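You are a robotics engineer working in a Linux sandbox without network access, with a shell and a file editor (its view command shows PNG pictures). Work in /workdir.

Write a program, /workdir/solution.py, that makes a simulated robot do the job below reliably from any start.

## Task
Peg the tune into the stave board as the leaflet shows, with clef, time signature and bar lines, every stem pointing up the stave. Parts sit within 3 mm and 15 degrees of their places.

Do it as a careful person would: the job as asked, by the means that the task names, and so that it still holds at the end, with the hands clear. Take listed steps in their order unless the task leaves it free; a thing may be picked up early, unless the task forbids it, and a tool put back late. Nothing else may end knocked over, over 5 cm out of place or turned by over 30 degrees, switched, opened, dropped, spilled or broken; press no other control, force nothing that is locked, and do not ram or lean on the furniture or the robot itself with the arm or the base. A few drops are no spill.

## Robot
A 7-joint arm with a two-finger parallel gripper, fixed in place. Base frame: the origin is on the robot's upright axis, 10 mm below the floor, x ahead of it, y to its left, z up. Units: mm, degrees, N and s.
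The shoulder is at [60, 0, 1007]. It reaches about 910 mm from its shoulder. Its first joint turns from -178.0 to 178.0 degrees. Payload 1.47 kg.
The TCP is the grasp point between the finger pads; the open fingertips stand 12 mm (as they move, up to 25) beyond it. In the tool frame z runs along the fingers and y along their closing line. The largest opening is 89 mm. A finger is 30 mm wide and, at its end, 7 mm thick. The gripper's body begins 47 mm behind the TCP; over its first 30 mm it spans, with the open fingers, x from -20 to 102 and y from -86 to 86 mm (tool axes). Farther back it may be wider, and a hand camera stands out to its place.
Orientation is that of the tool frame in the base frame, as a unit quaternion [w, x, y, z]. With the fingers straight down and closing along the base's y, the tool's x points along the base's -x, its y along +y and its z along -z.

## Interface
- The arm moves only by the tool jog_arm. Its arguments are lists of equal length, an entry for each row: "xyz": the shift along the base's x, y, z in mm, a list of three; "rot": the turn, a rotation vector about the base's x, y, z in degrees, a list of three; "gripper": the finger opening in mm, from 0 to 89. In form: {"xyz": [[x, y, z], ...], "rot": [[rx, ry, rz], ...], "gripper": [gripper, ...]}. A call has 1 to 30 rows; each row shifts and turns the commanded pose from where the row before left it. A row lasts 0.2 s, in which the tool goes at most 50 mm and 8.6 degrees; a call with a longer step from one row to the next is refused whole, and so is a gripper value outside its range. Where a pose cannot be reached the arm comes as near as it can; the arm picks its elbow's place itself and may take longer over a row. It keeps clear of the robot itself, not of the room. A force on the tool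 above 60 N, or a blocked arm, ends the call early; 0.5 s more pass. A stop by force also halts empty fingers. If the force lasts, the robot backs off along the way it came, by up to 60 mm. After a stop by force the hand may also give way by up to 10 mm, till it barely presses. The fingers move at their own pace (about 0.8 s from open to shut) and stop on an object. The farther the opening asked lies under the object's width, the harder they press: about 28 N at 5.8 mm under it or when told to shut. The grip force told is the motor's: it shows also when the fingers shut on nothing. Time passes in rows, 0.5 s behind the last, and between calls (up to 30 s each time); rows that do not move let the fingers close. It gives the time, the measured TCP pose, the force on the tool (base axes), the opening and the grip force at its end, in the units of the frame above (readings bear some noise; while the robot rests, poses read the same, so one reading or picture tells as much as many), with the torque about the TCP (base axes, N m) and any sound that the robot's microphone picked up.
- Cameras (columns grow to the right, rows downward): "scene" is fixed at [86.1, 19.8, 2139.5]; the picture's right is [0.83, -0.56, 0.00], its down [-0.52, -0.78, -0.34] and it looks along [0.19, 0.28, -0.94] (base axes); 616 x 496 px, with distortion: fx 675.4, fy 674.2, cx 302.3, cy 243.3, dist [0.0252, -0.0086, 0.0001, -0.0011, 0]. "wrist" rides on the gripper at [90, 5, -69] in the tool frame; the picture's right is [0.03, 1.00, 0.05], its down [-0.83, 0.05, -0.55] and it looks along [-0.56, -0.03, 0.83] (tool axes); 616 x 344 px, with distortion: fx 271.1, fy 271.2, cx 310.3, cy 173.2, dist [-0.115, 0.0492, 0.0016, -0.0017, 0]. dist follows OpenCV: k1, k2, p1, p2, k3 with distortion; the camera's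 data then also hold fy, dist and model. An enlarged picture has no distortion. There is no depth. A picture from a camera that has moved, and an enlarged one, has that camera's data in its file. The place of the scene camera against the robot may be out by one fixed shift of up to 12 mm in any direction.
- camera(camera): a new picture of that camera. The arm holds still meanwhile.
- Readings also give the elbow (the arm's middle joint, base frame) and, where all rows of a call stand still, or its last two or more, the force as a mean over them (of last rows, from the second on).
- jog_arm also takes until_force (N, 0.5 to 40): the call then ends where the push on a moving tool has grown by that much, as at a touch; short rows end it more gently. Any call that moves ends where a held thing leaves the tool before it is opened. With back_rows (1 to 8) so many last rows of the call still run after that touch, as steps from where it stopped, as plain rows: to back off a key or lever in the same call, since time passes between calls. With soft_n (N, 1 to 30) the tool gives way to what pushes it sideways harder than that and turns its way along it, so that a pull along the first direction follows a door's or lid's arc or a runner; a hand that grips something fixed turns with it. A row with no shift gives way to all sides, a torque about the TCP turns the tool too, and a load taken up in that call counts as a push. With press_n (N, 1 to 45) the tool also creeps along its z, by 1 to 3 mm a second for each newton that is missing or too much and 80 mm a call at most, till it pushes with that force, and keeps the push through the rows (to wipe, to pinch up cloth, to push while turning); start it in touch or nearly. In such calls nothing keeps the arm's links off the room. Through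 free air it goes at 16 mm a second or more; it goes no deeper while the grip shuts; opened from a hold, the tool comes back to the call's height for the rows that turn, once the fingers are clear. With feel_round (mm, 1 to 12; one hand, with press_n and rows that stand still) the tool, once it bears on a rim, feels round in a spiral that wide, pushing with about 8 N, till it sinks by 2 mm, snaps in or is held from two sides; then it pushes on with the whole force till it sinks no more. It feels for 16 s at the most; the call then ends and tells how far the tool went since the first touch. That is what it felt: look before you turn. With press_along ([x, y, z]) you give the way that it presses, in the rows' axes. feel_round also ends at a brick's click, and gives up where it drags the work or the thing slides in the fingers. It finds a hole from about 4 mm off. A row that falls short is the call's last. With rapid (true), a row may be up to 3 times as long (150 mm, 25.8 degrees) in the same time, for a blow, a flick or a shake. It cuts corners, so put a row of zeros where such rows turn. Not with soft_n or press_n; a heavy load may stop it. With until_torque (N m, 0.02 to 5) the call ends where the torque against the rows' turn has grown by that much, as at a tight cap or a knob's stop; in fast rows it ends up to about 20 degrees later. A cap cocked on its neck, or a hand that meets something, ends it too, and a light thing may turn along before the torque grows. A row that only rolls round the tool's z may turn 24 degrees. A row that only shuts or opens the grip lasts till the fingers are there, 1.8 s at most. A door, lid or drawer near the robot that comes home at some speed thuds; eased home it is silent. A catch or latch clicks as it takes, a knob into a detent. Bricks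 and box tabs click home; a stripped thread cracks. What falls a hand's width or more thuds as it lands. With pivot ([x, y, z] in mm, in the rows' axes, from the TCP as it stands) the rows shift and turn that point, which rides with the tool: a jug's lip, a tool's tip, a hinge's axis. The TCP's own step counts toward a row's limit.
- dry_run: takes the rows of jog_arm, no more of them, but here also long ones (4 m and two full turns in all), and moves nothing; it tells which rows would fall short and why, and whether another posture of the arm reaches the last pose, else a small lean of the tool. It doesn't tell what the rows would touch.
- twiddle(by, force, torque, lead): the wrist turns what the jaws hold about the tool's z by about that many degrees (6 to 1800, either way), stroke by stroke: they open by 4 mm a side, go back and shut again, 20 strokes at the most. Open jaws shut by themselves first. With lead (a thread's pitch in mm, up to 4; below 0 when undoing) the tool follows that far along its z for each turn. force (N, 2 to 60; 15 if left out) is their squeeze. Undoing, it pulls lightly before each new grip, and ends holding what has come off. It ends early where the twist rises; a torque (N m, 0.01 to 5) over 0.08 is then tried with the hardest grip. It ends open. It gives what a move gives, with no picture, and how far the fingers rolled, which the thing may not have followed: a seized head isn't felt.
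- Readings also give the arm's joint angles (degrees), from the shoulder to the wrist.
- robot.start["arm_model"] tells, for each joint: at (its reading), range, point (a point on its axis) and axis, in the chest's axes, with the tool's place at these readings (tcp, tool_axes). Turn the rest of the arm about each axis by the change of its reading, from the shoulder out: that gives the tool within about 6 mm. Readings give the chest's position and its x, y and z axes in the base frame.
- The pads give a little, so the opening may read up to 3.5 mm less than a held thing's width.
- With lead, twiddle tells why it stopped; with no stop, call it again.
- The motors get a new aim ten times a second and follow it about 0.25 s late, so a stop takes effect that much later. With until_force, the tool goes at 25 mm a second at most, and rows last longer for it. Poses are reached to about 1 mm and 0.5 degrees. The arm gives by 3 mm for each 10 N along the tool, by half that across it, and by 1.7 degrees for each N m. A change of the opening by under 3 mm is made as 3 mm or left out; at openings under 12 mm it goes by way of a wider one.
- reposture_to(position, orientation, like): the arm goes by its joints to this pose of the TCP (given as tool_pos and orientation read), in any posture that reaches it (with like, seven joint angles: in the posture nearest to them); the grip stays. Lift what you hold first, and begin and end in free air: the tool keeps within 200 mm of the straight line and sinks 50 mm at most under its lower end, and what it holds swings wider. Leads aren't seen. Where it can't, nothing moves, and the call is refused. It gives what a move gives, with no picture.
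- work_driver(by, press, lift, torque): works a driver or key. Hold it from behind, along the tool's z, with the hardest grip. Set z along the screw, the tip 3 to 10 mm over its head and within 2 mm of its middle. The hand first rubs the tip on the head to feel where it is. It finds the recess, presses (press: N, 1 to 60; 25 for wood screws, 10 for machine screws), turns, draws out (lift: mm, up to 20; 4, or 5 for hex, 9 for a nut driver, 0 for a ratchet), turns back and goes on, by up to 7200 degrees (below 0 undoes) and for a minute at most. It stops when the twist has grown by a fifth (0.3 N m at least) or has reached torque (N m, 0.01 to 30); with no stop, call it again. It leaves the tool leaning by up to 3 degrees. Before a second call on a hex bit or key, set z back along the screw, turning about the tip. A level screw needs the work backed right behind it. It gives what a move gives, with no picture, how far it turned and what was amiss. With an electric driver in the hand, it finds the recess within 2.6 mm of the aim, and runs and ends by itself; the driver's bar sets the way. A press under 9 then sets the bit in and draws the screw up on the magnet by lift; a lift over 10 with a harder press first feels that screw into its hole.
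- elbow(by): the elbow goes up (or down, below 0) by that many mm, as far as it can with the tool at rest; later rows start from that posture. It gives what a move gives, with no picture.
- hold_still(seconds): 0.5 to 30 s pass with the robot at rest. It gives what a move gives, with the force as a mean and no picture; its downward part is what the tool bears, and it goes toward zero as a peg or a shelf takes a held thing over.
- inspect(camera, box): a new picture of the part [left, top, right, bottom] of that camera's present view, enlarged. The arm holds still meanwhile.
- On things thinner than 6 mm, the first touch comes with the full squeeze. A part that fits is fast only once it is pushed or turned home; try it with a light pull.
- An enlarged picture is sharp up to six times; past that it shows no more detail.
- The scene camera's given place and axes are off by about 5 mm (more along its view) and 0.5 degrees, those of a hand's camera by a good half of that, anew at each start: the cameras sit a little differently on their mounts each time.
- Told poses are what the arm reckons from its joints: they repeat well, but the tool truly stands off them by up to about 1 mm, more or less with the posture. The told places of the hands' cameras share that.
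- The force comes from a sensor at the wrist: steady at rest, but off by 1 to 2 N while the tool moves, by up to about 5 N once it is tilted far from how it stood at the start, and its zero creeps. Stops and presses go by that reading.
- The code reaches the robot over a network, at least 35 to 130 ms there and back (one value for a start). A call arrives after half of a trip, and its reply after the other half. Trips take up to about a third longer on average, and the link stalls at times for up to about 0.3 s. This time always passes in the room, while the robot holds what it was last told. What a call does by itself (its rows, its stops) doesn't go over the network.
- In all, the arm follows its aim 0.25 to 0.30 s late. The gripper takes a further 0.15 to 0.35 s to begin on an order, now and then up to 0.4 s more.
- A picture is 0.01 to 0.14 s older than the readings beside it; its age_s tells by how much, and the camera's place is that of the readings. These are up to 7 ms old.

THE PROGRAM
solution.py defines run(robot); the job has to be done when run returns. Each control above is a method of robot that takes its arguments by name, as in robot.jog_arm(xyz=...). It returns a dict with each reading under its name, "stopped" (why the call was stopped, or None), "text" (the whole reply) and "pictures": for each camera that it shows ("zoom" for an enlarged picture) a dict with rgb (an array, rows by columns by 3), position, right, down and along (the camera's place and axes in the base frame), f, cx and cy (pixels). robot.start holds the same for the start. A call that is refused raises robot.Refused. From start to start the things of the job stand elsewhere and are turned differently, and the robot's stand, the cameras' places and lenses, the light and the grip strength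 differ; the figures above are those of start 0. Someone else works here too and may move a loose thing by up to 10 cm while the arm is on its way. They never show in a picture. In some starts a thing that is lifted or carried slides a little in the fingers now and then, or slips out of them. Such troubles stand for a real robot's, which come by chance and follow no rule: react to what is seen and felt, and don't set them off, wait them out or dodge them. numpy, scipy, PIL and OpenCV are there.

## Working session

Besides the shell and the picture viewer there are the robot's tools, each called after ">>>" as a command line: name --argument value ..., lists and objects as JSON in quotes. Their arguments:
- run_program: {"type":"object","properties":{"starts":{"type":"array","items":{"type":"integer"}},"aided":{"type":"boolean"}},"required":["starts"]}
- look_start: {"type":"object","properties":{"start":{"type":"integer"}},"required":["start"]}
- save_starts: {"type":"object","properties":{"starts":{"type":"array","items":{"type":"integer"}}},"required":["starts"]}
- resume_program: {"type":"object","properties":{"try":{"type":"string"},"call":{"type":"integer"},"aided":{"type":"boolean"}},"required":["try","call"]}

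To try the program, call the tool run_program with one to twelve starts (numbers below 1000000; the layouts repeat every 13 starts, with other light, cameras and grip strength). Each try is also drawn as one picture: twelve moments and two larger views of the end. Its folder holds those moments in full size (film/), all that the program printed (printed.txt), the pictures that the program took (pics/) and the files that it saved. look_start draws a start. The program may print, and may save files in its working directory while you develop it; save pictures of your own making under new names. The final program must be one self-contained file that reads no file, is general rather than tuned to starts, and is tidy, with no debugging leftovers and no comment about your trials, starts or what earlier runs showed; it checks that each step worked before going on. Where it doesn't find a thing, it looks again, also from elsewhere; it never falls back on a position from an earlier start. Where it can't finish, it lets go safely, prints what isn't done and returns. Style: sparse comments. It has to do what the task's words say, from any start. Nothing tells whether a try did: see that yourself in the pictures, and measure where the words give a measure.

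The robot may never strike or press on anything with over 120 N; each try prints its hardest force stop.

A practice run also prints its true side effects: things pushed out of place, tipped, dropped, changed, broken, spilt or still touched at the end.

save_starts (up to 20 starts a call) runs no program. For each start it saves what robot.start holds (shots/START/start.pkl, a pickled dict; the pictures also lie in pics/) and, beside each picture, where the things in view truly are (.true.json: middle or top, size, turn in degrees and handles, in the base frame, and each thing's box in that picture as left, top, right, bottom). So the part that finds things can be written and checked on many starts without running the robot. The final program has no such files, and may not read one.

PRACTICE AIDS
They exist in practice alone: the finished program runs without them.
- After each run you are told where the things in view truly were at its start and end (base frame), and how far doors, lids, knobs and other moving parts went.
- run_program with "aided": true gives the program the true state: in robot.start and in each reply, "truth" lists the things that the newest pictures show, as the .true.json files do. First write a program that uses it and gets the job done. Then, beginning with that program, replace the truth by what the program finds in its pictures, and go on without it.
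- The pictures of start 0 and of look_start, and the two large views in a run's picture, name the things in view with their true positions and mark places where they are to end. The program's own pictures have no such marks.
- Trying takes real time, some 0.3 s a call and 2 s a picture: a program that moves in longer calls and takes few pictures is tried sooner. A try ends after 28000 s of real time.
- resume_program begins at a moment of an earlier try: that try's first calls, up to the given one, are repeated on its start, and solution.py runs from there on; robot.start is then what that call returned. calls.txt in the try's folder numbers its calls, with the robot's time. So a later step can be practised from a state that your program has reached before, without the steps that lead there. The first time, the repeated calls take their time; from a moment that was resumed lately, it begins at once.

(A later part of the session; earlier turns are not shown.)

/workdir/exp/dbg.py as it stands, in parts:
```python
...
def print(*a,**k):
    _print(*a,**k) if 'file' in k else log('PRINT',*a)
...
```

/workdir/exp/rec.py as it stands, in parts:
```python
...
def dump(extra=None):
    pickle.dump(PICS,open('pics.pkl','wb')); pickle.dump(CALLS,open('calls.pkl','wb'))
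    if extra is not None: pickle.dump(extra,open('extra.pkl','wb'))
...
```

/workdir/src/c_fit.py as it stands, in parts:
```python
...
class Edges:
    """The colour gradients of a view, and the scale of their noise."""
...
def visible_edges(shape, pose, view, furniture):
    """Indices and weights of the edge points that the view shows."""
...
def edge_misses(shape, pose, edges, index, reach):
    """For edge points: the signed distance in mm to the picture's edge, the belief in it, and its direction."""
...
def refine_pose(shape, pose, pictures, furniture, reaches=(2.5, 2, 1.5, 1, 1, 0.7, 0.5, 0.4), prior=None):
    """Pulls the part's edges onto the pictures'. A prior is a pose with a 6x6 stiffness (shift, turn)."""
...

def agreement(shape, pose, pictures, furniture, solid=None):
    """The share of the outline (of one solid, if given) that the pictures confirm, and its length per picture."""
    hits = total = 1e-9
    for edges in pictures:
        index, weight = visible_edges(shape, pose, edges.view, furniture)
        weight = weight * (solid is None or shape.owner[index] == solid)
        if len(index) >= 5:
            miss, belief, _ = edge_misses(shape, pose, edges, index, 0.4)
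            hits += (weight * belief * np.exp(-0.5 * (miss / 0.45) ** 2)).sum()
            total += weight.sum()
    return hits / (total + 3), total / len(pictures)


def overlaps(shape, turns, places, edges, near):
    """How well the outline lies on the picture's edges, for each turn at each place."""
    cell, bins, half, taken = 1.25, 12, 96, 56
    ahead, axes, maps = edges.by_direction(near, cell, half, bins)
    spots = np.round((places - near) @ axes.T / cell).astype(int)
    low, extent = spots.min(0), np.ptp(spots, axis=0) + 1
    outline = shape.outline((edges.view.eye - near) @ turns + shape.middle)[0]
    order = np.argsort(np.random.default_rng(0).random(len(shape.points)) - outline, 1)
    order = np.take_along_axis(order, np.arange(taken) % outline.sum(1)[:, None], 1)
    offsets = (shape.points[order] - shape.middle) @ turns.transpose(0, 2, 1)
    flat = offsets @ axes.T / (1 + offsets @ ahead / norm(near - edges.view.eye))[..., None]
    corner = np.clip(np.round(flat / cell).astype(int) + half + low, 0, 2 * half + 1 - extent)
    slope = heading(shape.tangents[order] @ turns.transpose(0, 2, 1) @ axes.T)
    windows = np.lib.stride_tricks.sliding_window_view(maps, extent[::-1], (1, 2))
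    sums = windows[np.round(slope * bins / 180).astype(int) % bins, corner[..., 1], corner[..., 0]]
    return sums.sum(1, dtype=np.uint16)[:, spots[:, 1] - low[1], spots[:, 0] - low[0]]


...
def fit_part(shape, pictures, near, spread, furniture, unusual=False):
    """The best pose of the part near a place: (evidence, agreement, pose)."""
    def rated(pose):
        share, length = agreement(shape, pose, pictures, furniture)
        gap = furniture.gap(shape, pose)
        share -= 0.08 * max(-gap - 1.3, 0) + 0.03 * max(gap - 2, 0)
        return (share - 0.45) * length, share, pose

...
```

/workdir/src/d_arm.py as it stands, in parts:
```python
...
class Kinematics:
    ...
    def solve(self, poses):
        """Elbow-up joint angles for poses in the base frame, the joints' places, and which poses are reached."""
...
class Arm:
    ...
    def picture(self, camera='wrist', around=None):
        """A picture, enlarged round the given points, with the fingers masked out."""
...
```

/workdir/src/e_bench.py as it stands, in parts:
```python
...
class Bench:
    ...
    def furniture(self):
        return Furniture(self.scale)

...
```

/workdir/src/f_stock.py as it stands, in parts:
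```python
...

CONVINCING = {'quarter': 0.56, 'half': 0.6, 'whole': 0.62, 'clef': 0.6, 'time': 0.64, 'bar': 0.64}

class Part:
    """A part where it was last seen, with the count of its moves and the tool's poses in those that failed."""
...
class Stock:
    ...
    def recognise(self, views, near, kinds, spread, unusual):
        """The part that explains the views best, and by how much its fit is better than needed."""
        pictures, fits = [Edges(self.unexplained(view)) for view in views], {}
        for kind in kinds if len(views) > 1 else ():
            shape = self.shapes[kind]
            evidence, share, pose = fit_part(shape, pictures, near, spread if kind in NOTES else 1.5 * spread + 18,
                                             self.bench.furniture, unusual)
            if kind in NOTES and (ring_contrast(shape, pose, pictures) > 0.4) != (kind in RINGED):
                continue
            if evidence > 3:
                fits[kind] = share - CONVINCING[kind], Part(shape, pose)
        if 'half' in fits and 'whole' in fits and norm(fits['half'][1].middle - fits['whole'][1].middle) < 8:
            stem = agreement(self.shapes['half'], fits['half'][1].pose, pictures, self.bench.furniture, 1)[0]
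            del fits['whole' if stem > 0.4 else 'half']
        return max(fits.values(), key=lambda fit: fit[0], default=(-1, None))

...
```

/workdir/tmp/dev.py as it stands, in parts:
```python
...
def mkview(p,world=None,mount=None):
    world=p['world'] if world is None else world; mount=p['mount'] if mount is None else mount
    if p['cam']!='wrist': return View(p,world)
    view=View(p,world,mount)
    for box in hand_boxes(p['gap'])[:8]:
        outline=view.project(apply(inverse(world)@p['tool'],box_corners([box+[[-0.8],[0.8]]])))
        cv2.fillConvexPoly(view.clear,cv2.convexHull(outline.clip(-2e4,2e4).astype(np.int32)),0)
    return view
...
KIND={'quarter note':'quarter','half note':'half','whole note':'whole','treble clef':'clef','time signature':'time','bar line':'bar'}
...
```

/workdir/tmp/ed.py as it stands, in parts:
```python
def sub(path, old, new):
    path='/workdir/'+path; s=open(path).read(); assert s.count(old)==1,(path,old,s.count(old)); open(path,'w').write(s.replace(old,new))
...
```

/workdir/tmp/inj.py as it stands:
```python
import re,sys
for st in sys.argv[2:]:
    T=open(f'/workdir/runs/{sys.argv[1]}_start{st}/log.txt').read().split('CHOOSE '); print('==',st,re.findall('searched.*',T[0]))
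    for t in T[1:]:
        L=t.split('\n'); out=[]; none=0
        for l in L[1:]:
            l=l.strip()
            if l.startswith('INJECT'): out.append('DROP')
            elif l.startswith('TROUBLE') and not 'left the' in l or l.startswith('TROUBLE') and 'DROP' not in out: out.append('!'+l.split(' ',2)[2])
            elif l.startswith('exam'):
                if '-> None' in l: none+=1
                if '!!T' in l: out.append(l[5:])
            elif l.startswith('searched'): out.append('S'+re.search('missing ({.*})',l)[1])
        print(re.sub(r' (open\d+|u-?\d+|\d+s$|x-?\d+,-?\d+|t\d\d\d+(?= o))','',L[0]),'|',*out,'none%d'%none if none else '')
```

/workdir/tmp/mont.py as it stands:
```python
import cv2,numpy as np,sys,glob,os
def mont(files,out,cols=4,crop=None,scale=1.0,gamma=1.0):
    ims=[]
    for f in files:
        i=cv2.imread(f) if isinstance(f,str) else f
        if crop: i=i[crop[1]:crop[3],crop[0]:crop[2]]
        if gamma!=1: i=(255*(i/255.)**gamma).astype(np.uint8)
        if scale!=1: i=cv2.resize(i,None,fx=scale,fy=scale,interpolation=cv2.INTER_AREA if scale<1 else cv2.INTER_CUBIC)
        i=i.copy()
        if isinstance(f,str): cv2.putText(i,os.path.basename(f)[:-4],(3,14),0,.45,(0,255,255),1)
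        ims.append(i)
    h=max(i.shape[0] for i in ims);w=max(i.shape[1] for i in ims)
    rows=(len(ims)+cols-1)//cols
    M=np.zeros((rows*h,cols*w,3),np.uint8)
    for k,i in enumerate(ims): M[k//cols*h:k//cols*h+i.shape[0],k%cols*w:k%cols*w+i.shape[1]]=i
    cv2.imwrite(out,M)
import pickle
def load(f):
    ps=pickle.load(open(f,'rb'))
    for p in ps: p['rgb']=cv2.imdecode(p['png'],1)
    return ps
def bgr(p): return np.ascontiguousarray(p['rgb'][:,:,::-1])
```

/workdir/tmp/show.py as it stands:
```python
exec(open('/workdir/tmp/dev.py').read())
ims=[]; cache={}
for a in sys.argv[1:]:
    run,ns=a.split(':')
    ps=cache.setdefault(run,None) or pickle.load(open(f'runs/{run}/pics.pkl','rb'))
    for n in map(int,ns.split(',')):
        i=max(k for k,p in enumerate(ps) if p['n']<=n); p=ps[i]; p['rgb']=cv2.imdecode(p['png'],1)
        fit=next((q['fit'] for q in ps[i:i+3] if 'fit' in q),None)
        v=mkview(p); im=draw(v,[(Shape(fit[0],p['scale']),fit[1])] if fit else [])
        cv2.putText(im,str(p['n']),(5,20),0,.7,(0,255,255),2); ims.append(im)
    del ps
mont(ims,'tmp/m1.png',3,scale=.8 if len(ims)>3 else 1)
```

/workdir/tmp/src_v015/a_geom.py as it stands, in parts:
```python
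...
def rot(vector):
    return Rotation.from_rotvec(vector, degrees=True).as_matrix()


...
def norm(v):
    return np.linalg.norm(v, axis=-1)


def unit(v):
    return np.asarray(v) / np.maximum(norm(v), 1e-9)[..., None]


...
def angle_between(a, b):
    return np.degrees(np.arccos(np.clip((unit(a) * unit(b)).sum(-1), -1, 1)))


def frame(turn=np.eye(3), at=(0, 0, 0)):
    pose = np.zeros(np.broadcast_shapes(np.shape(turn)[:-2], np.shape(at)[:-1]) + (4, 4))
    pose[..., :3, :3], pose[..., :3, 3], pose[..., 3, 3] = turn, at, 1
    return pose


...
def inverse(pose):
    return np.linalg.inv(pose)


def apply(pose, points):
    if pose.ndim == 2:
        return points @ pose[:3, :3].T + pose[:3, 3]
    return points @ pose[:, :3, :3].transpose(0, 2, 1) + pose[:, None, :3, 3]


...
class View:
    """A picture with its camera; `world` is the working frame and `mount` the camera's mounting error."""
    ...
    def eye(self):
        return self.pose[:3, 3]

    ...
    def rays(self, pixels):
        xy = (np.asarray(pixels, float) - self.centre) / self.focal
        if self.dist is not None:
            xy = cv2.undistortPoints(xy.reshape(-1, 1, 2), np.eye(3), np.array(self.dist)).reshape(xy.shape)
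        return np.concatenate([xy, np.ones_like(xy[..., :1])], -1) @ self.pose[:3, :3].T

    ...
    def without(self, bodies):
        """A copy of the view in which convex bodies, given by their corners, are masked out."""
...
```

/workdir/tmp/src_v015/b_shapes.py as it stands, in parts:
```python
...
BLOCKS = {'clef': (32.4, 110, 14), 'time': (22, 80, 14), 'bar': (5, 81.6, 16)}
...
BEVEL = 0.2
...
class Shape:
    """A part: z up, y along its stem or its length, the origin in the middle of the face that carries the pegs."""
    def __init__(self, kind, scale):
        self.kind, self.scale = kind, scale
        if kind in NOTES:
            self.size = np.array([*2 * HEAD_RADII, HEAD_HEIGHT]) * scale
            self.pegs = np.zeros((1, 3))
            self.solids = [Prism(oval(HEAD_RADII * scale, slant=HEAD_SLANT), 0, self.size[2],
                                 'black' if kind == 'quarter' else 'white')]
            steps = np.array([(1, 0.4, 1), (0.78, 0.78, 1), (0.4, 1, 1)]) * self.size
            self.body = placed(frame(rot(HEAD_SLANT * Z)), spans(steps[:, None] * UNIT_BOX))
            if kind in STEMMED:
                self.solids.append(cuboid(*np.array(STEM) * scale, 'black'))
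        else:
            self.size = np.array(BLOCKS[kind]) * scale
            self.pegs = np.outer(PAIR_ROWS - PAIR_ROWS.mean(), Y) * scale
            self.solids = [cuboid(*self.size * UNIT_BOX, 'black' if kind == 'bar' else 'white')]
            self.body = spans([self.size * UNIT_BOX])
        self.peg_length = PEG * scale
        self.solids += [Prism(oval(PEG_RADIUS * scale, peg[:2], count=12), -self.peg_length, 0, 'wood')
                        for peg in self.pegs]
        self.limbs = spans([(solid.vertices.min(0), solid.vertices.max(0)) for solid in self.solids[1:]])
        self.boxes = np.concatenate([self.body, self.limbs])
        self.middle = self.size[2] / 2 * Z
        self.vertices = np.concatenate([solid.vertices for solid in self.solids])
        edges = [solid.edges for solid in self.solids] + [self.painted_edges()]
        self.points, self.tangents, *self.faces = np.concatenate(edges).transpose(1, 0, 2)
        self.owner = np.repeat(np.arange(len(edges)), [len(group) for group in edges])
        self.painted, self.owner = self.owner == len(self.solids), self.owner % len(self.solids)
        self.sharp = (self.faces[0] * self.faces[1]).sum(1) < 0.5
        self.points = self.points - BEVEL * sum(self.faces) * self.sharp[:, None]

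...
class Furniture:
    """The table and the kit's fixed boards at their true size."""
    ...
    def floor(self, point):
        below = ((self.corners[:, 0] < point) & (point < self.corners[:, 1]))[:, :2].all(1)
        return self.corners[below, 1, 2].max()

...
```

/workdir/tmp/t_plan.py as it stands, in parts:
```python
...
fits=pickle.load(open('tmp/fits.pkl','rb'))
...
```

```bash
cd /workdir && python3 tmp/show.py 016_start8:263,265,267,1408,1410,1412; python3 tmp/inj.py 016 0 1 2 12 | cut -c1-170
```

```text
== 0 ['searched () {} missing {} t 334.8', "searched () {'thorough': True} missing {} t 334.8"]
#163 ba(351,-19,0) t0 y0 mv0 SEAT m10.2 w4.8 phi0 0>0 sh0.0 | DROP S{'bar': 1} none15
#304 ba(-278,-19,-1) t0 y1 mv0 SEAT m9.9 w4.8 phi0 10>9 sh0.0 | DROP S{} S{} none8
#508 ba(-313,-20,-0) t1 y0 mv0 SEAT m9.7 w4.8 phi0 15>14 sh0.0 | DROP S{} none1
#568 ba(268,3,-12) t149 y-172 mv0 LAY m1.6 w5.4 phi-90 53>29 sh0.0 | 
#590 ba(158,-163,-5) t92 y179 mv1 SEAT m1.6 w78.6 phi90 -31>59 sh0.0 | 
#607 cl(298,-19,-1) t0 y0 mv0 SEAT m9.8 w31.2 phi0 10>9 sh0.0 | DROP S{} none1
#661 cl(-1,-8,14) t36 y13 mv0 SEAT m6.4 w31.2 phi0 -35>0 sh0.0 | 
#684 cl(299,-19,-1) t0 y0 mv1 SEAT m9.8 w31.2 phi0 10>9 sh0.0 | DROP S{} none1
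#745 cl(-146,-1,15) t90 y179 mv0 LAY m9.6 w13.5 phi-45 0>-53 sh0.0 | 
#766 cl(107,-164,7) t35 y0 mv1 SEAT m5.3 w31.2 phi0 35>4 sh0.0 | 
#789 ti(-405,-17,-12) t0 y14 mv0 SEAT m8.6 w21.2 phi0 20>19 sh0.0 | 
#811 ti(-313,-19,-1) t1 y0 mv1 SEAT m7.4 w77.0 phi-90 -13>-14 sh0.0 | DROP S{} none1
#866 ti(-263,-8,-1) t1 y0 mv0 SEAT m7.9 w77.0 phi-90 -15>-14 sh0.0 | 
#888 ti(-313,-19,-2) t1 y0 mv1 SEAT m7.4 w77.0 phi-90 -14>-14 sh0.0 | DROP S{} none1
#942 ti(-313,-19,-1) t0 y0 mv0 SEAT m7.4 w77.0 phi-90 -14>-14 sh0.0 | 
#964 ba(27,-10,2) t91 y9 mv0 LAY m5.9 w15.4 phi135 0>0 sh0.0 | 
#980 ba(83,-164,-5) t91 y-5 mv1 SEAT m1.5 w78.6 phi-90 -30>59 sh0.0 | 
#996 ba(121,-3,2) t90 y-6 mv0 LAY m5.9 w15.4 phi135 0>0 sh0.0 | 
#1011 ba(142,-164,-5) t91 y-0 mv1 SEAT m1.8 w78.6 phi-90 -30>59 sh0.0 | 
#1027 None None | 
#1113 None None | 
== 1 ['searched () {} missing {} t 367.5', "searched () {'thorough': True} missing {} t 367.5"]
#169 ba(345,-19,-0) t1 y-0 mv0 SEAT m10.4 w4.7 phi0 0>0 sh0.0 | DROP S{} none1
#229 ba(-273,-19,0) t0 y0 mv0 SEAT m10.4 w4.7 phi0 0>0 sh0.0 | DROP S{} S{} none2
#369 ba(-273,-18,0) t1 y0 mv0 SEAT m10.4 w4.7 phi0 0>0 sh0.0 | DROP S{} none2
#428 ba(-273,-15,9) t0 y0 mv0 SEAT m10.4 w4.7 phi0 0>0 sh0.0 | DROP 
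#459 ba(-308,-19,-0) t1 y0 mv0 SEAT m10.4 w4.7 phi0 0>0 sh0.0 | 
#474 cl(293,-19,-1) t0 y179 mv0 SEAT m9.3 w30.7 phi180 0>0 sh0.0 | DROP S{} none1
#533 cl(192,-14,19) t17 y-151 mv0 SEAT m9.8 w30.7 phi0 -16>0 sh0.0 | 
#558 ti(-312,-104,-3) t0 y-111 mv0 SEAT m9.7 w75.8 phi90 0>0 sh0.0 | DROP 
#587 ti(-298,-81,-7) t47 y-92 mv1 SEAT m4.7 w75.8 phi90 -31>14 sh3.8 | DROP S{} S{} none1
#737 ti(-300,-26,-1) t180 y13 mv0 LAY m5.2 w75.8 phi-90 54>-35 sh0.0 | 
#759 ti(-80,-161,3) t90 y-180 mv1 SEAT m4.0 w75.8 phi90 59>-29 sh0.0 | 
#789 ba(348,-13,-5) t92 y165 mv0 LAY m5.2 w15.2 phi-45 1>0 sh0.0 | !#796 the fingers did not shut on the part 
#811 ba(354,-15,-6) t91 y165 mv1 LAY m4.5 w15.2 phi135 1>0 sh0.0 | 
#829 ba(198,-161,-5) t90 y-0 mv2 SEAT m1.4 w77.3 phi-90 -29>59 sh0.0 | 
#845 ba(-24,-6,2) t90 y-1 mv1 LAY m5.6 w15.2 phi135 0>0 sh0.0 | 
#861 ba(198,-161,-5) t90 y-0 mv2 SEAT m1.5 w77.3 phi-90 -29>59 sh0.0 | 
#878 None None | 
#966 None None | 
== 2 ['searched () {} missing {} t 364.4', "searched () {'thorough': True} missing {} t 364.4"]
#170 ba(359,-20,-0) t1 y38 mv0 SEAT m10.4 w4.9 phi0 0>0 sh0.0 | DROP 
#199 ba(360,-18,-0) t0 y38 mv1 SEAT m9.7 w4.9 phi0 15>14 sh0.0 | DROP S{} S{} none2
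#356 ba(360,-19,-0) t0 y37 mv0 SEAT m10.5 w4.9 phi0 0>0 sh0.0 | DROP S{} none1
#409 ba(-285,-20,-0) t0 y0 mv0 SEAT m10.5 w4.9 phi0 0>0 sh0.0 | DROP S{} none2
#476 ba(-263,-22,-3) t25 y180 mv0 SEAT m3.1 w80.4 phi-90 25>0 sh0.0 | 
#494 ba(-321,-20,-0) t0 y0 mv0 SEAT m10.5 w4.9 phi0 0>0 sh0.0 | 
#509 cl(305,-20,-1) t0 y-180 mv0 SEAT m9.4 w31.9 phi0 0>0 sh0.0 | DROP 
#540 cl(-120,18,15) t90 y139 mv1 LAY m9.7 w13.8 phi-45 0>-53 sh0.0 | !#543 the part has moved S{} 
#679 cl(-119,18,15) t90 y139 mv2 LAY m9.4 w13.8 phi135 0>53 sh0.0 | !#682 the part has moved 
#702 cl(-120,18,16) t90 y139 mv3 LAY m8.5 w13.8 phi-36 -9>-54 sh0.0 | !#705 the part has moved S{} none1
#762 cl(-120,18,15) t90 y139 mv0 LAY m9.7 w13.8 phi-45 0>-53 sh0.0 | !#765 the part has moved 
#785 cl(-120,18,15) t90 y139 mv1 LAY m9.4 w13.8 phi135 0>53 sh0.0 | !#788 the part has moved S{} 
#908 cl(-119,18,15) t90 y139 mv2 LAY m8.5 w13.8 phi-36 -9>-54 sh0.0 | !#911 the part has moved 
#931 cl(-120,18,15) t90 y139 mv3 LAY m8.4 w13.8 phi143 -10>-54 sh0.0 | !#934 the part has moved 
#954 cl(-120,18,16) t90 y139 mv4 LAY m8.4 w13.8 phi-35 9>54 sh0.0 | !#957 the part has moved 
#977 cl(-120,18,15) t90 y139 mv5 LAY m8.2 w13.8 phi-45 0>-53 sh0.0 | !#980 the part has moved S{} 
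#1099 cl(-119,18,15) t90 y139 mv6 LAY m8.0 w13.8 phi141 9>54 sh0.0 | !#1102 the part has moved 
#1122 cl(-120,19,15) t90 y139 mv7 LAY m7.7 w13.8 phi135 0>53 sh0.0 | !#1125 the part has moved 
#1145 cl(-120,18,15) t90 y139 mv8 LAY m7.1 w13.8 phi135 -35>-61 sh1.4 | 
#1167 cl(-49,-168,6) t35 y-179 mv9 SEAT m6.4 w31.9 phi0 -35>0 sh0.0 | 
#1192 ti(-330,68,-2) t1 y-25 mv0 SEAT m8.5 w78.9 phi90 10>9 sh0.0 | DROP 
#1221 ti(-330,66,-3) t0 y-25 mv1 SEAT m7.3 w78.9 phi-90 -9>-9 sh0.0 | DROP S{} S{} none1
#1356 ti(-268,51,-2) t109 y2 mv0 LAY m7.8 w78.9 phi90 -30>-9 sh0.0 | !#1359 the part has moved 
#1373 ti(-268,51,-2) t108 y2 mv1 LAY m7.8 w78.9 phi90 28>9 sh0.0 | 
#1395 ti(-38,-167,2) t90 y0 mv2 SEAT m4.5 w78.9 phi90 60>-29 sh0.0 | 
#1420 ba(369,-14,-6) t90 y40 mv0 LAY m6.9 w15.8 phi-45 0>0 sh0.0 | 
#1436 ba(-23,-167,-5) t90 y-179 mv1 SEAT m2.2 w80.4 phi-90 -30>59 sh0.0 | 
#1451 None None | 
#1543 None None | 
== 12 ['searched () {} missing {} t 391.7', "searched () {'thorough': True} missing {} t 391.7"]
#174 ba(359,-19,-0) t0 y150 mv0 SEAT m10.5 w4.9 phi180 0>0 sh0.0 | DROP S{} none1
#235 ba(-284,-20,-0) t0 y0 mv0 SEAT m8.7 w4.9 phi0 5>4 sh0.0 | DROP S{} S{} none1
#399 ba(-304,-12,-1) t1 y-2 mv0 SEAT m10.4 w4.9 phi0 0>0 sh0.0 | DROP S{} none1
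#454 cl(305,-19,-0) t0 y180 mv0 SEAT m8.3 w31.9 phi180 -4>-4 sh0.0 | DROP S{} none1
#507 cl(79,-24,15) t36 y-106 mv0 SEAT m4.3 w31.9 phi0 -36>-4 sh0.0 | 
#530 ba(359,-13,-5) t90 y123 mv0 LAY m1.7 w80.3 phi-90 0>0 sh0.7 | 
#546 ba(206,-167,-5) t89 y0 mv1 SEAT m2.2 w80.3 phi-90 -29>59 sh0.0 | 
#564 ba(-118,-14,3) t89 y5 mv0 LAY m7.0 w15.7 phi135 0>0 sh0.0 | 
#580 ba(267,-167,-5) t90 y0 mv1 SEAT m2.3 w80.3 phi-90 -29>59 sh0.0 | 
#600 ba(-188,-10,3) t90 y-8 mv0 LAY m7.0 w15.7 phi135 0>0 sh0.0 | !#610 the part has left the fingers 
#630 ti(-358,-197,-1) t3 y-108 mv0 SEAT m9.8 w78.7 phi90 2>0 sh0.0 | DROP S{} S{} none1
#788 ti(-197,-108,-7) t100 y114 mv0 LAY m10.5 w13.8 phi-45 10>0 sh0.0 | 
#811 ti(-206,-168,3) t91 y180 mv1 SEAT m6.0 w78.7 phi90 -35>54 sh0.0 | 
#833 ba(-168,-13,4) t88 y174 mv1 LAY m5.2 w80.3 phi90 1>0 sh0.0 | 
#849 ba(267,-168,-5) t89 y0 mv2 SEAT m2.3 w80.3 phi90 -28>59 sh0.0 | 
#867 None None | 
#981 None None | 
```

View /workdir/tmp/m1.png

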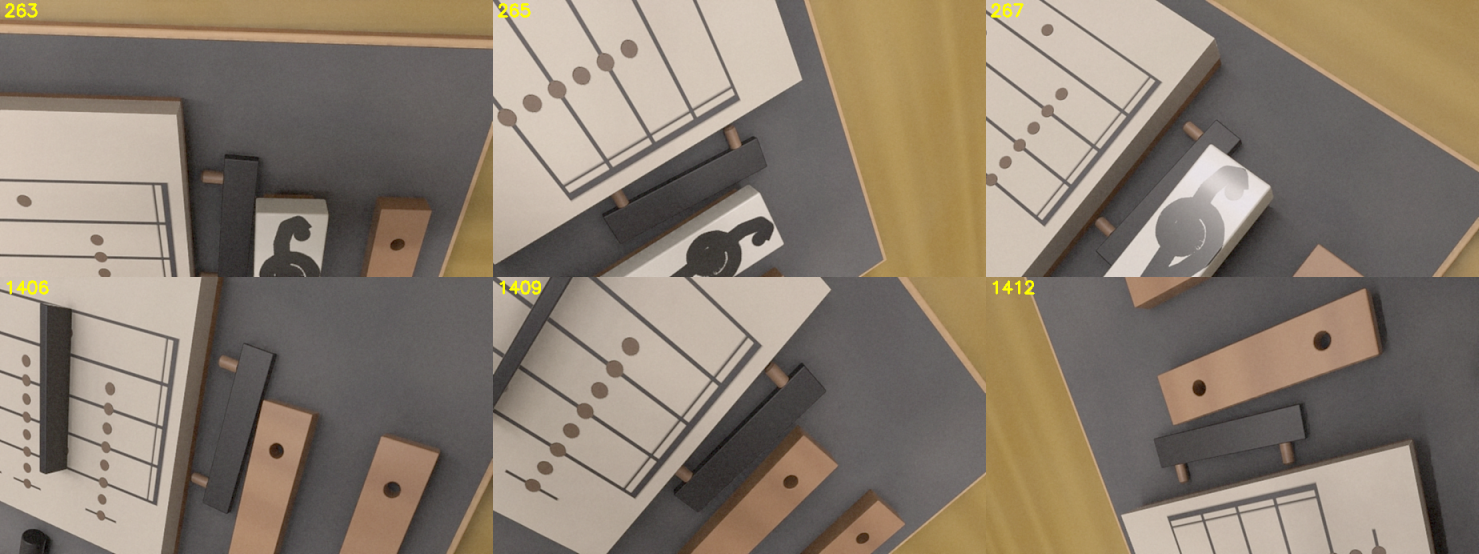

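```bash
cd /workdir && cat > tmp/mkset.py <<'E'
exec(open('/workdir/tmp/dev.py').read())
out=[]
for run in sys.argv[2:]:
    ps=pickle.load(open(f'runs/{run}/pics.pkl','rb')); E=pickle.load(open(f'runs/{run}/extra.pkl','rb'))
    sh={k:Shape(k,ps[-1]['scale']) for k in CONVINCING}
    cen=lambda k,pose:apply(pose,(sh[k].vertices.min(0)+sh[k].vertices.max(0))/2)
    g=[]
    for p in ps:
        g=g+[p] if p['tag']=='examine' else []
        if len(g)<3: continue
        A=np.zeros((3,3)); b=np.zeros(3)
        for q in g:
            v=View(dict(q,rgb=cv2.imdecode(q['png'],1)),q['world'],q['mount']); d=unit(v.rays(v.size/2)); M=np.eye(3)-np.outer(d,d); A+=M; b+=M@v.eye
        near=np.linalg.solve(A,b); near[2]=max(Furniture(p['scale']).floor(near)+7,-12) if near[2]>-5 else -12
        T={tuple(t['centre']):t for q in g for t in q['truth'] if t['name'] in KIND}
        T=[(KIND[t['name']],apply(inverse(p['world']),np.array(t['centre'])),t['tilt']) for t in T.values()]
        S=[s for s in E['states'] if s[0]<=p['n']]
        known=[(k,pose) for k,pose,_ in (S[-1] if S else E['states'][0])[4] if any(k==t[0] and norm(cen(k,pose)-t[1])<2.5 for t in T) and (S or norm(cen(k,pose)-near)>25)]
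        free=[t for t in T if not any(norm(cen(k,pose)-t[1])<2.5 for k,pose in known)]
        if S or any(t[0] in BLOCKS and norm(t[1]-near)<25 for t in free):
            out.append(dict(run=run,n=p['n'],pics=g,near=near,known=known,free=free))
        g=[]
pickle.dump(out,open(sys.argv[1],'wb')); print(len(out),Counter(t[0] for d in out for t in d['free'] if norm(t[1]-d['near'])<54))
E
python3 tmp/mkset.py tmp/blk.pkl 016_start0 016_start1 016_start2 016_start8 016_start9 016_start12 015_start17
cat > tmp/t_bar.py <<'E'
exec(open('/workdir/tmp/dev.py').read())
cv2.setNumThreads(1)
D=pickle.load(open('tmp/blk.pkl','rb'))
def prep(d):
    sc=d['pics'][0]['scale']; hulls=[h for k,pose in d['known'] for h in Part(Shape(k,sc),pose).hulls]
    return [Edges(mkview(dict(p,rgb=cv2.imdecode(p['png'],1))).without(hulls)) for p in d['pics']],sc
def judge(d,sh,pose):
    c=apply(pose,(sh.vertices.min(0)+sh.vertices.max(0))/2)
    return any(k==sh.kind and norm(c-t)<2.5 and abs(tilt-angle_between(pose[:3,2],Z))<8 for k,t,tilt in d['free'])
if __name__=='__main__' and len(sys.argv)>2:
    res=[]; kind=sys.argv[3]
    for i,d in list(enumerate(D))[int(sys.argv[1])::2]:
        present=any(k==kind and norm((t-d['near'])[:2])<52 for k,t,_ in d['free'])
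        if not present and len(sys.argv)>4 and (i//2)%int(sys.argv[4]): continue
        pics,sc=prep(d); sh=Shape(kind,sc)
        for odd in (False,True):
            e,s,pose=fit_part(sh,pics,d['near'],54,Furniture(sc),odd); res.append((i,odd,present,judge(d,sh,pose),e,s,pose))
    pickle.dump(res,open(sys.argv[2]+sys.argv[1],'wb'))
E
export OMP_NUM_THREADS=1 OPENBLAS_NUM_THREADS=1; time (python3 tmp/t_bar.py 0 tmp/bar_a bar 2 & python3 tmp/t_bar.py 1 tmp/bar_a bar 2; wait)
```

```text
385 Counter({'bar': 87, 'time': 20, 'clef': 16, 'quarter': 1})
real	7m14.361s
user	14m17.855s
sys	0m0.796s
```

```bash
cd /workdir && cat > tmp/t_bar2.py <<'E'
import sys; A=sys.argv[1:]; sys.argv=sys.argv[:1]
exec(open('/workdir/tmp/t_bar.py').read())
R=sorted(pickle.load(open(A[0]+'0','rb'))+pickle.load(open(A[0]+'1','rb')),key=lambda r:r[:2])
tr=[max(a[5]*a[3],b[5]*b[3]) for a,b in zip(R[::2],R[1::2]) if a[2]]
print('true',np.sort(tr)); print('false',np.sort([r[5] for r in R if not r[3]])[::-1][:40])
for a,b in zip(R[::2],R[1::2]):
    d=D[a[0]]
    if a[2] and not(a[3] or b[3]): print(a[0],d['run'],d['n'],d['near'].round(),[(t[1].round(),t[2]) for t in d['free'] if t[0]=='bar'],'%.2f %.2f'%(a[5],b[5]))
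print([(r[0],r[1],round(float(r[5]),2),round(r[4]),r[6][:3,3].round().tolist()) for r in R if not r[3] and r[5]>.58])
E
python3 tmp/t_bar2.py tmp/bar_a | sed 's/array//g; s/016_start//; s/  */ /g'
```

```text
true [0. 0. 0. 0. 0. 0. 0. 0. 0. 0. 0. 0. 0. 0. 0. 0. 0. 0. 0. 0. 0. 0. 0. 0.52 0.53 0.54 0.55 0.56 0.57 0.57 0.58 0.59 0.62
 0.62 0.63 0.63 0.63 0.63 0.63 0.63 0.63 0.63 0.64 0.64 0.64 0.64 0.64 0.65 0.65 0.65 0.67 0.67 0.68 0.7 0.7 0.71 0.72 0.72 0.72 0.73 0.73 0.73 0.73 0.74 0.74 0.75
 0.75 0.75 0.76 0.76 0.77 0.82 0.82 0.83 0.84 0.84 0.85 0.85 0.85 0.85 0.85 0.86 0.86 0.86 0.87 0.87]
false [0.69 0.68 0.67 0.67 0.65 0.63 0.63 0.61 0.61 0.6 0.6 0.59 0.59 0.58 0.57 0.57 0.57 0.56 0.56 0.56 0.56 0.55 0.55 0.55 0.55 0.55 0.55 0.55 0.54 0.54 0.54 0.54 0.54
 0.54 0.54 0.53 0.53 0.53 0.53 0.53]
7 0 219 [265. 26. -12.] [(([270., 3., -8.]), 148)] 0.31 0.38
10 0 237 [273. -21. -12.] [(([270., 3., -8.]), 148)] 0.29 0.39
11 0 243 [262. 40. -12.] [(([270., 3., -8.]), 148)] 0.36 0.30
12 0 249 [273. -21. -12.] [(([270., 3., -8.]), 148)] 0.08 0.39
13 0 255 [262. 40. -12.] [(([270., 3., -8.]), 148)] 0.29 0.27
29 0 394 [272. -21. -12.] [(([ 22., -10., 2.]), 91), (([270., 4., -8.]), 148)] 0.32 0.37
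30 0 400 [261. 40. -12.] [(([ 22., -10., 2.]), 91), (([270., 4., -8.]), 148)] 0.31 0.29
31 0 406 [273. -21. -12.] [(([ 22., -10., 2.]), 91), (([270., 4., -8.]), 148)] 0.32 0.32
66 1 392 [-229. -9. -12.] [(([-274., -16., 5.]), 0)] 0.48 0.41
98 2 470 [-274. -43. -12.] [(([-265., -23., -8.]), 25)] 0.32 0.60
151 8 267 [271. 47. -12.] [(([265., 9., -16.]), 91)] 0.41 0.41
160 8 322 [251. -15. -12.] [(([265., 9., -16.]), 91)] 0.39 0.39
168 8 413 [271. 47. -12.] [(([21., -7., 3.]), 91), (([265., 9., -16.]), 91)] 0.41 0.41
180 8 486 [264. -18. -12.] [(([21., -7., 3.]), 91), (([265., 9., -16.]), 91)] 0.38 0.37
186 8 648 [271. 47. -12.] [(([22., -7., 3.]), 91), (([265., 9., -16.]), 91)] 0.41 0.41
196 8 709 [251. -15. -12.] [(([22., -7., 3.]), 91), (([265., 9., -16.]), 91)] 0.39 0.39
288 9 511 [300. -67. -12.] [(([315., -29., -11.]), 122)] 0.33 0.45
358 015_start17 433 [-330. -18. -12.] [(([-341., -20., -9.]), 139)] 0.45 0.48
359 015_start17 440 [-292. -18. -12.] [(([-341., -20., -9.]), 139)] 0.51 0.46
361 015_start17 458 [-345. -61. -12.] [(([-341., -20., -9.]), 139)] 0.47 0.50
364 015_start17 477 [-350. 29. -12.] [(([-341., -20., -9.]), 139)] 0.52 0.52
367 015_start17 495 [-346. -61. -12.] [(([-341., -20., -9.]), 139)] 0.50 0.54
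370 015_start17 514 [-350. 29. -12.] [(([-341., -20., -9.]), 139)] 0.54 0.54
[(45, False, 0.68, 14, [72.0, -201.0, -2.0]), (45, True, 0.69, 16, [69.0, -200.0, -9.0]), (76, True, 0.63, 15, [-320.0, -43.0, -6.0]), (98, True, 0.6, 20, [-260.0, -22.0, 4.0]), (104, False, 0.61, 15, [-128.0, 80.0, -7.0]), (109, True, 0.61, 16, [-115.0, 87.0, -9.0]), (117, True, 0.6, 15, [-116.0, 87.0, -9.0]), (121, True, 0.67, 19, [-136.0, 87.0, -9.0]), (141, False, 0.67, 14, [-237.0, 78.0, -5.0]), (141, True, 0.65, 14, [-230.0, 78.0, -4.0]), (181, False, 0.59, 14, [-119.0, -77.0, -8.0]), (312, False, 0.63, 10, [312.0, -31.0, -11.0]), (344, False, 0.58, 16, [-163.0, -79.0, -7.0]), (344, True, 0.59, 16, [-158.0, -77.0, -2.0])]
```

```bash
cd /workdir && cat > tmp/t_bar3.py <<'E'
import sys; A=sys.argv[1:]; sys.argv=sys.argv[:1]
exec(open('/workdir/tmp/t_bar.py').read())
R=sorted(pickle.load(open(A[0]+'0','rb'))+pickle.load(open(A[0]+'1','rb')),key=lambda r:r[:2])
good=[(D[r[0]]['run'],r[6]) for r in R if r[3]]+[('015_start17',frame(rot(-140*Y),(-339.7,-19.8,-6.5)))]
def feats(sh,pose,pics,F,slack):
    H=np.zeros(3); T=np.zeros(3); dark=[]; peg=[]
    for e in pics:
        index,w=visible_edges(sh,pose,e.view,F)
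        if len(index)<5: continue
        miss,belief,out=edge_misses(sh,pose,e,index,.4)
        if slack:
            tr=w*belief*np.exp(-.5*(miss/.7)**2); miss=miss-out@np.linalg.solve(out.T*tr@out+3*np.eye(3),out.T@(tr*miss))
        g=np.where(sh.owner[index]>0,2,np.abs(sh.tangents[index,1])<.5)
        H+=np.bincount(g,w*belief*np.exp(-.5*(miss/.45)**2),3); T+=np.bincount(g,w,3)
    return np.concatenate([H/(T+1),T/3])
out=[]
for a,b in zip(R[::2],R[1::2]):
    d=D[a[0]]; c=[(r[3],r[6]) for r in (a,b) if r[5]>.5 and not r[3]]
    if not c and not a[2]: continue
    pics,sc=prep(d); sh=Shape('bar',sc); F=Furniture(sc)
    if a[2]:
        t=[refine_pose(sh,p,pics,F,(.7,.5,.4)) for run,p in good if run==d['run'] and judge(d,sh,p) and norm((p[:3,3]-d['near'])[:2])<60][:6]
        if t: c.append((True,max(t,key=lambda p:agreement(sh,p,pics,F)[0])))
    for ok,p in c: out.append((ok,a[0],agreement(sh,p,pics,F)[0],feats(sh,p,pics,F,0),feats(sh,p,pics,F,1),p))
pickle.dump(out,open('tmp/barf.pkl','wb'))
for o in sorted([o for o in out if o[0]],key=lambda o:o[2])[:24]+sorted([o for o in out if not o[0]],key=lambda o:-o[2])[:14]: print(o[0],o[1],'%.2f'%o[2],o[3][:3],o[4][:3],o[4][3:].round())
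E
python3 tmp/t_bar3.py tmp/bar_a
```

```text
True 284 0.56 [0.54 0.63 0.56] [0.54 0.64 0.61] [59. 17. 44.]
True 358 0.57 [0.62 0.51 0.52] [0.63 0.55 0.56] [67. 20. 48.]
True 341 0.57 [0.73 0.36 0.37] [0.82 0.36 0.38] [82. 21. 40.]
True 160 0.58 [0.61 0.69 0.44] [0.63 0.71 0.47] [62. 19. 32.]
True 283 0.58 [0.61 0.54 0.55] [0.65 0.55 0.57] [60. 18. 44.]
True 180 0.58 [0.64 0.7  0.4 ] [0.65 0.71 0.43] [62. 18. 32.]
True 288 0.59 [0.6  0.64 0.55] [0.68 0.64 0.57] [60. 15. 44.]
True 286 0.59 [0.6  0.54 0.61] [0.63 0.58 0.61] [61. 18. 44.]
True 367 0.60 [0.63 0.57 0.55] [0.66 0.57 0.55] [59. 13. 36.]
True 371 0.60 [0.64 0.56 0.56] [0.68 0.59 0.6 ] [67. 19. 47.]
True 239 0.61 [0.67 0.66 0.41] [0.67 0.68 0.44] [79. 21. 30.]
True 207 0.61 [0.63 0.75 0.49] [0.63 0.76 0.51] [78. 18. 31.]
True 249 0.61 [0.6  0.74 0.59] [0.61 0.77 0.61] [75. 17. 32.]
True 168 0.61 [0.64 0.72 0.52] [0.65 0.72 0.52] [54. 15. 31.]
True 186 0.61 [0.66 0.71 0.49] [0.67 0.71 0.49] [53. 15. 31.]
True 209 0.61 [0.67 0.65 0.45] [0.67 0.68 0.48] [79. 21. 30.]
True 238 0.62 [0.64 0.73 0.48] [0.64 0.75 0.5 ] [76. 21. 33.]
True 151 0.62 [0.68 0.69 0.48] [0.68 0.7  0.49] [53. 14. 32.]
True 218 0.62 [0.65 0.69 0.49] [0.65 0.72 0.51] [79. 21. 32.]
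True 361 0.62 [0.65 0.57 0.59] [0.66 0.57 0.58] [56. 13. 31.]
True 221 0.62 [0.67 0.71 0.45] [0.66 0.73 0.48] [76. 21. 33.]
True 196 0.62 [0.64 0.7  0.54] [0.65 0.71 0.54] [60. 18. 32.]
True 237 0.62 [0.64 0.74 0.51] [0.64 0.74 0.54] [79. 18. 31.]
True 357 0.63 [0.69 0.6  0.55] [0.71 0.61 0.55] [68. 19. 47.]
False 45 0.69 [0.74 0.38 0.38] [0.74 0.38 0.39] [56.  6.  3.]
False 45 0.68 [0.75 0.01 0.47] [0.75 0.01 0.47] [51.  4.  5.]
False 141 0.67 [0.73 0.06 0.36] [0.74 0.07 0.36] [58.  4.  3.]
False 121 0.67 [0.87 0.03 0.05] [0.87 0.03 0.05] [67. 11. 10.]
False 141 0.65 [0.73 0.01 0.22] [0.74 0.01 0.22] [61.  4.  5.]
False 76 0.63 [0.89 0.02 0.12] [0.89 0.02 0.12] [56.  6. 20.]
False 104 0.63 [0.77 0.02 0.06] [0.78 0.02 0.06] [74. 14.  3.]
False 312 0.63 [0.81 0.3  0.12] [0.82 0.32 0.12] [37. 12.  5.]
False 109 0.61 [0.86 0.02 0.05] [0.87 0.02 0.05] [69. 16. 13.]
False 181 0.60 [0.83 0.1  0.1 ] [0.83 0.1  0.1 ] [68. 16. 13.]
False 117 0.60 [0.84 0.02 0.05] [0.86 0.02 0.05] [69. 16. 13.]
False 98 0.60 [0.84 0.62 0.17] [0.86 0.63 0.18] [73. 20. 44.]
False 344 0.59 [0.75 0.21 0.19] [0.76 0.21 0.19] [85. 20. 14.]
False 344 0.58 [0.72 0.19 0.29] [0.73 0.19 0.28] [85. 20. 13.]
```

```bash
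cd /workdir && cat > tmp/e.py <<'E'
exec(open('/workdir/tmp/ed.py').read())
sub('src/b_shapes.py',"""        self.points = self.points - BEVEL""","""        # A bar's long edges look like the furniture's, so its ends and pegs tell more.
        self.telling = (kind != 'bar') | (self.owner > 0) | (np.abs(self.tangents[:, 1]) < 0.5)
        self.points = self.points - BEVEL""")
sub('src/c_fit.py','''def agreement(shape, pose, pictures, furniture, solid=None):
    """The share of the outline (of one solid, if given) that the pictures confirm, and its length per picture."""''','''def agreement(shape, pose, pictures, furniture, chosen=None):
    """The share of the outline, or of chosen points of it, that the pictures confirm, and its length per picture."""''')
sub('src/c_fit.py',"(solid is None or shape.owner[index] == solid)","(chosen is None or chosen[index])")
sub('src/c_fit.py',"order = np.argsort(np.random.default_rng(0).random(len(shape.points)) - outline, 1)","order = np.argsort(np.random.default_rng(0).random(len(shape.points)) / (1 + 2 * shape.telling) - outline, 1)")
sub('src/c_fit.py',"""        gap = furniture.gap(shape, pose)
        share -=""","""        if not shape.telling.all():
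            share = np.sqrt(share * agreement(shape, pose, pictures, furniture, shape.telling)[0])
        gap = furniture.gap(shape, pose)
        share -=""")
sub('src/f_stock.py',"""            stem = agreement(self.shapes['half'], fits['half'][1].pose, pictures, self.bench.furniture, 1)[0]
""","""            half = fits['half'][1]
            stem = agreement(half.shape, half.pose, pictures, self.bench.furniture, half.shape.owner == 1)[0]
""")
sub('src/f_stock.py',"'bar': 0.64}","'bar': 0.52}")
E
python3 tmp/e.py && export OMP_NUM_THREADS=1 OPENBLAS_NUM_THREADS=1; time (python3 tmp/t_bar.py 0 tmp/bar_b bar 2 & python3 tmp/t_bar.py 1 tmp/bar_b bar 2; wait); python3 tmp/t_bar2.py tmp/bar_b | sed 's/array//g; s/016_start//; s/  */ /g'
```

```text
true [0. 0. 0. 0. 0. 0. 0.46 0.49 0.5 0.52 0.53 0.56 0.57 0.57 0.57 0.57 0.58 0.58 0.59 0.59 0.59 0.59 0.59 0.59 0.59 0.6 0.6 0.6 0.6 0.61 0.61 0.61 0.62
 0.62 0.62 0.62 0.62 0.62 0.62 0.62 0.62 0.63 0.63 0.63 0.64 0.64 0.65 0.65 0.65 0.65 0.65 0.66 0.66 0.66 0.66 0.66 0.67 0.67 0.67 0.67 0.68 0.68 0.68 0.68 0.68 0.68
 0.68 0.69 0.7 0.7 0.73 0.75 0.76 0.77 0.78 0.78 0.79 0.79 0.8 0.8 0.81 0.81 0.81 0.82 0.82 0.83]
false [0.49 0.45 0.44 0.44 0.43 0.43 0.42 0.42 0.42 0.41 0.4 0.4 0.4 0.4 0.39 0.39 0.39 0.38 0.38 0.38 0.37 0.37 0.37 0.37 0.36 0.36 0.36 0.36 0.36 0.36 0.36 0.35 0.35
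 0.35 0.35 0.34 0.34 0.34 0.34 0.34]
11 0 243 [262. 40. -12.] [(([270., 3., -8.]), 148)] 0.27 0.33
66 1 392 [-229. -9. -12.] [(([-274., -16., 5.]), 0)] 0.32 0.32
357 015_start17 426 [-367. -17. -12.] [(([-341., -20., -9.]), 139)] 0.32 0.33
359 015_start17 440 [-292. -18. -12.] [(([-341., -20., -9.]), 139)] 0.29 0.29
364 015_start17 477 [-350. 29. -12.] [(([-341., -20., -9.]), 139)] 0.28 0.44
367 015_start17 495 [-346. -61. -12.] [(([-341., -20., -9.]), 139)] 0.25 0.37
[]
real	7m24.003s
user	14m36.824s
sys	0m1.243s
```

```bash
cd /workdir && export OMP_NUM_THREADS=1 OPENBLAS_NUM_THREADS=1; sed -i "s/if t\[0\]=='bar'\]/if t[0] in BLOCKS]/" tmp/t_bar2.py; for k in clef time; do (python3 tmp/t_bar.py 0 tmp/b_$k $k 12 & python3 tmp/t_bar.py 1 tmp/b_$k $k 12; wait); python3 tmp/t_bar2.py tmp/b_$k | sed 's/array//g; s/016_start//; s/  */ /g'; done; grep -A1 -E "CHOOSE #(540|679|1145|1356|1373) " runs/016_start2/log.txt | grep see | cut -c1-100; grep -A8 "CHOOSE #960 " runs/016_start9/log.txt | cut -c1-330
```

```text
true [-0. -0. -0. -0. 0. -0. 0.64 0.68 0.76 0.76 0.81 0.81 0.84 0.84 0.85 0.85]
false [0.46 0.46 0.44 0.43 0.41 0.38 0.38 0.38 0.37 0.37 0.37 0.36 0.36 0.35 0.35 0.35 0.34 0.34 0.34 0.33 0.33 0.33 0.33 0.32 0.32 0.32 0.31 0.31 0.31 0.31 0.3 0.3 0.3
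 0.29 0.28 0.28 0.28 0.28 0.27 0.27]
43 0 738 [-138. 38. -12.] [(([-141., -1., 15.]), 90)] -0.37 -0.37
72 1 527 [193. 9. -12.] [(([190., -14., 15.]), 16)] 0.08 0.08
100 2 534 [-155. 6. 7.] [(([-116., 14., 16.]), 90)] 0.25 0.37
205 8 830 [-11. -23. -12.] [(([ 8., -13., 11.]), 18), (([265., 9., -16.]), 91)] -0.43 -0.46
293 9 644 [-29. 1. -12.] [(([-6., -3., 13.]), 5)] -0.52 -0.46
296 9 706 [-117. -14. -12.] [(([-91., -1., 14.]), 90)] -0.48 -0.42
[]
true [0. 0. 0.63 0.71 0.73 0.73 0.73 0.75 0.77 0.78 0.81 0.85 0.86 0.87 0.88 0.88 0.89 0.89 0.9 0.92]
false [0.6 0.58 0.56 0.49 0.49 0.45 0.42 0.39 0.39 0.38 0.38 0.37 0.37 0.35 0.35 0.35 0.34 0.34 0.33 0.33 0.32 0.32 0.32 0.32 0.32 0.3 0.3 0.3 0.3 0.3 0.29 0.29 0.28
 0.28 0.27 0.27 0.27 0.27 0.27 0.26]
75 1 581 [-267. -56. -12.] [(([-298., -84., -10.]), 47)] 0.45 0.49
137 2 1215 [-297. 61. -12.] [(([-330., 65., -8.]), 0)] 0.58 0.60
[(137, False, 0.58, 21, [-330.0, 66.0, 4.0]), (137, True, 0.6, 24, [-330.0, 66.0, 5.0])]
  see  #543 0.61 [0. 0. 0.] [0 0 0] gap 20.8  ok
  see  #682 0.62 [0. 0. 0.] [0 0 0] gap 20.8  ok
  see  #1148 0.70 [-0.  0. -0.] [0 0 0] gap 20.8  ok
  see  #1359 0.57 [0. 0. 0.] [0 0 0] gap 85.9  ok
  see  #1376 0.84 [0.2 0.  0.2] [0 0 0] gap 85.9  ok
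CHOOSE #960 t2028 open3 ti(-35,-157,2) t90 y-0 u-180 mv4 SEAT m5.0 w74.0 phi90 64>-24 sh2.5 x-300,-18 6s
  see  #965 0.89 [ 0.3 -0.3  0.6] [0 0 0] gap 80.9  ok
   #970 jog_ 2060.4  [-179.32  -80.09   56.88] F [ 1.4 -1.8 -1. ] gap 73.9 16.8 [175, -74, -95, 122, -71, 64, -26] ['out of reach, approached as far as the arm can: row 11 (row 11: joint 1 at its end (1 is at the shoulder); short by 20.0 mm and 6.0 degrees)'] 
   #972 REFUSED reposture_to it found no way there; nothing moved
   #973 jog_ 2063.8  [-191.79  -90.76  159.18] F [ 1.2 -2.2 -1. ] gap 73.9 16.4 [175, -46, -91, 119, -44, 61, -34] ['out of reach, approached as far as the arm can: row 1 (row 1: joint 1 at its end (1 is at the shoulder); short by 9.0 mm and 2.0 degrees)'] 
   #974 jog_ 2064.7  [-191.79  -90.76  159.28] F [ 1.3 -2.1 -1.1] gap 73.9 16.6 [175, -46, -91, 119, -44, 61, -34] ['out of reach, approached as far as the arm can: row 1 (row 1: joint 1 at its end (1 is at the shoulder); short by 34.0 mm and 7.0 degrees)'] 
   #975 elbo 2065.7 {'by': 82.14} [-192.02  -91.1   159.28] F [ 1. -2. -1.] gap 73.9 16.7 [175, -40, -93, 120, -38, 58, -37] ['out of reach, approached as far as the arm can: row 1'] 
  TROUBLE travel #975 the arm did not get to its goal
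PRINT Another go at a time signature: the arm did not get to its goal.
```

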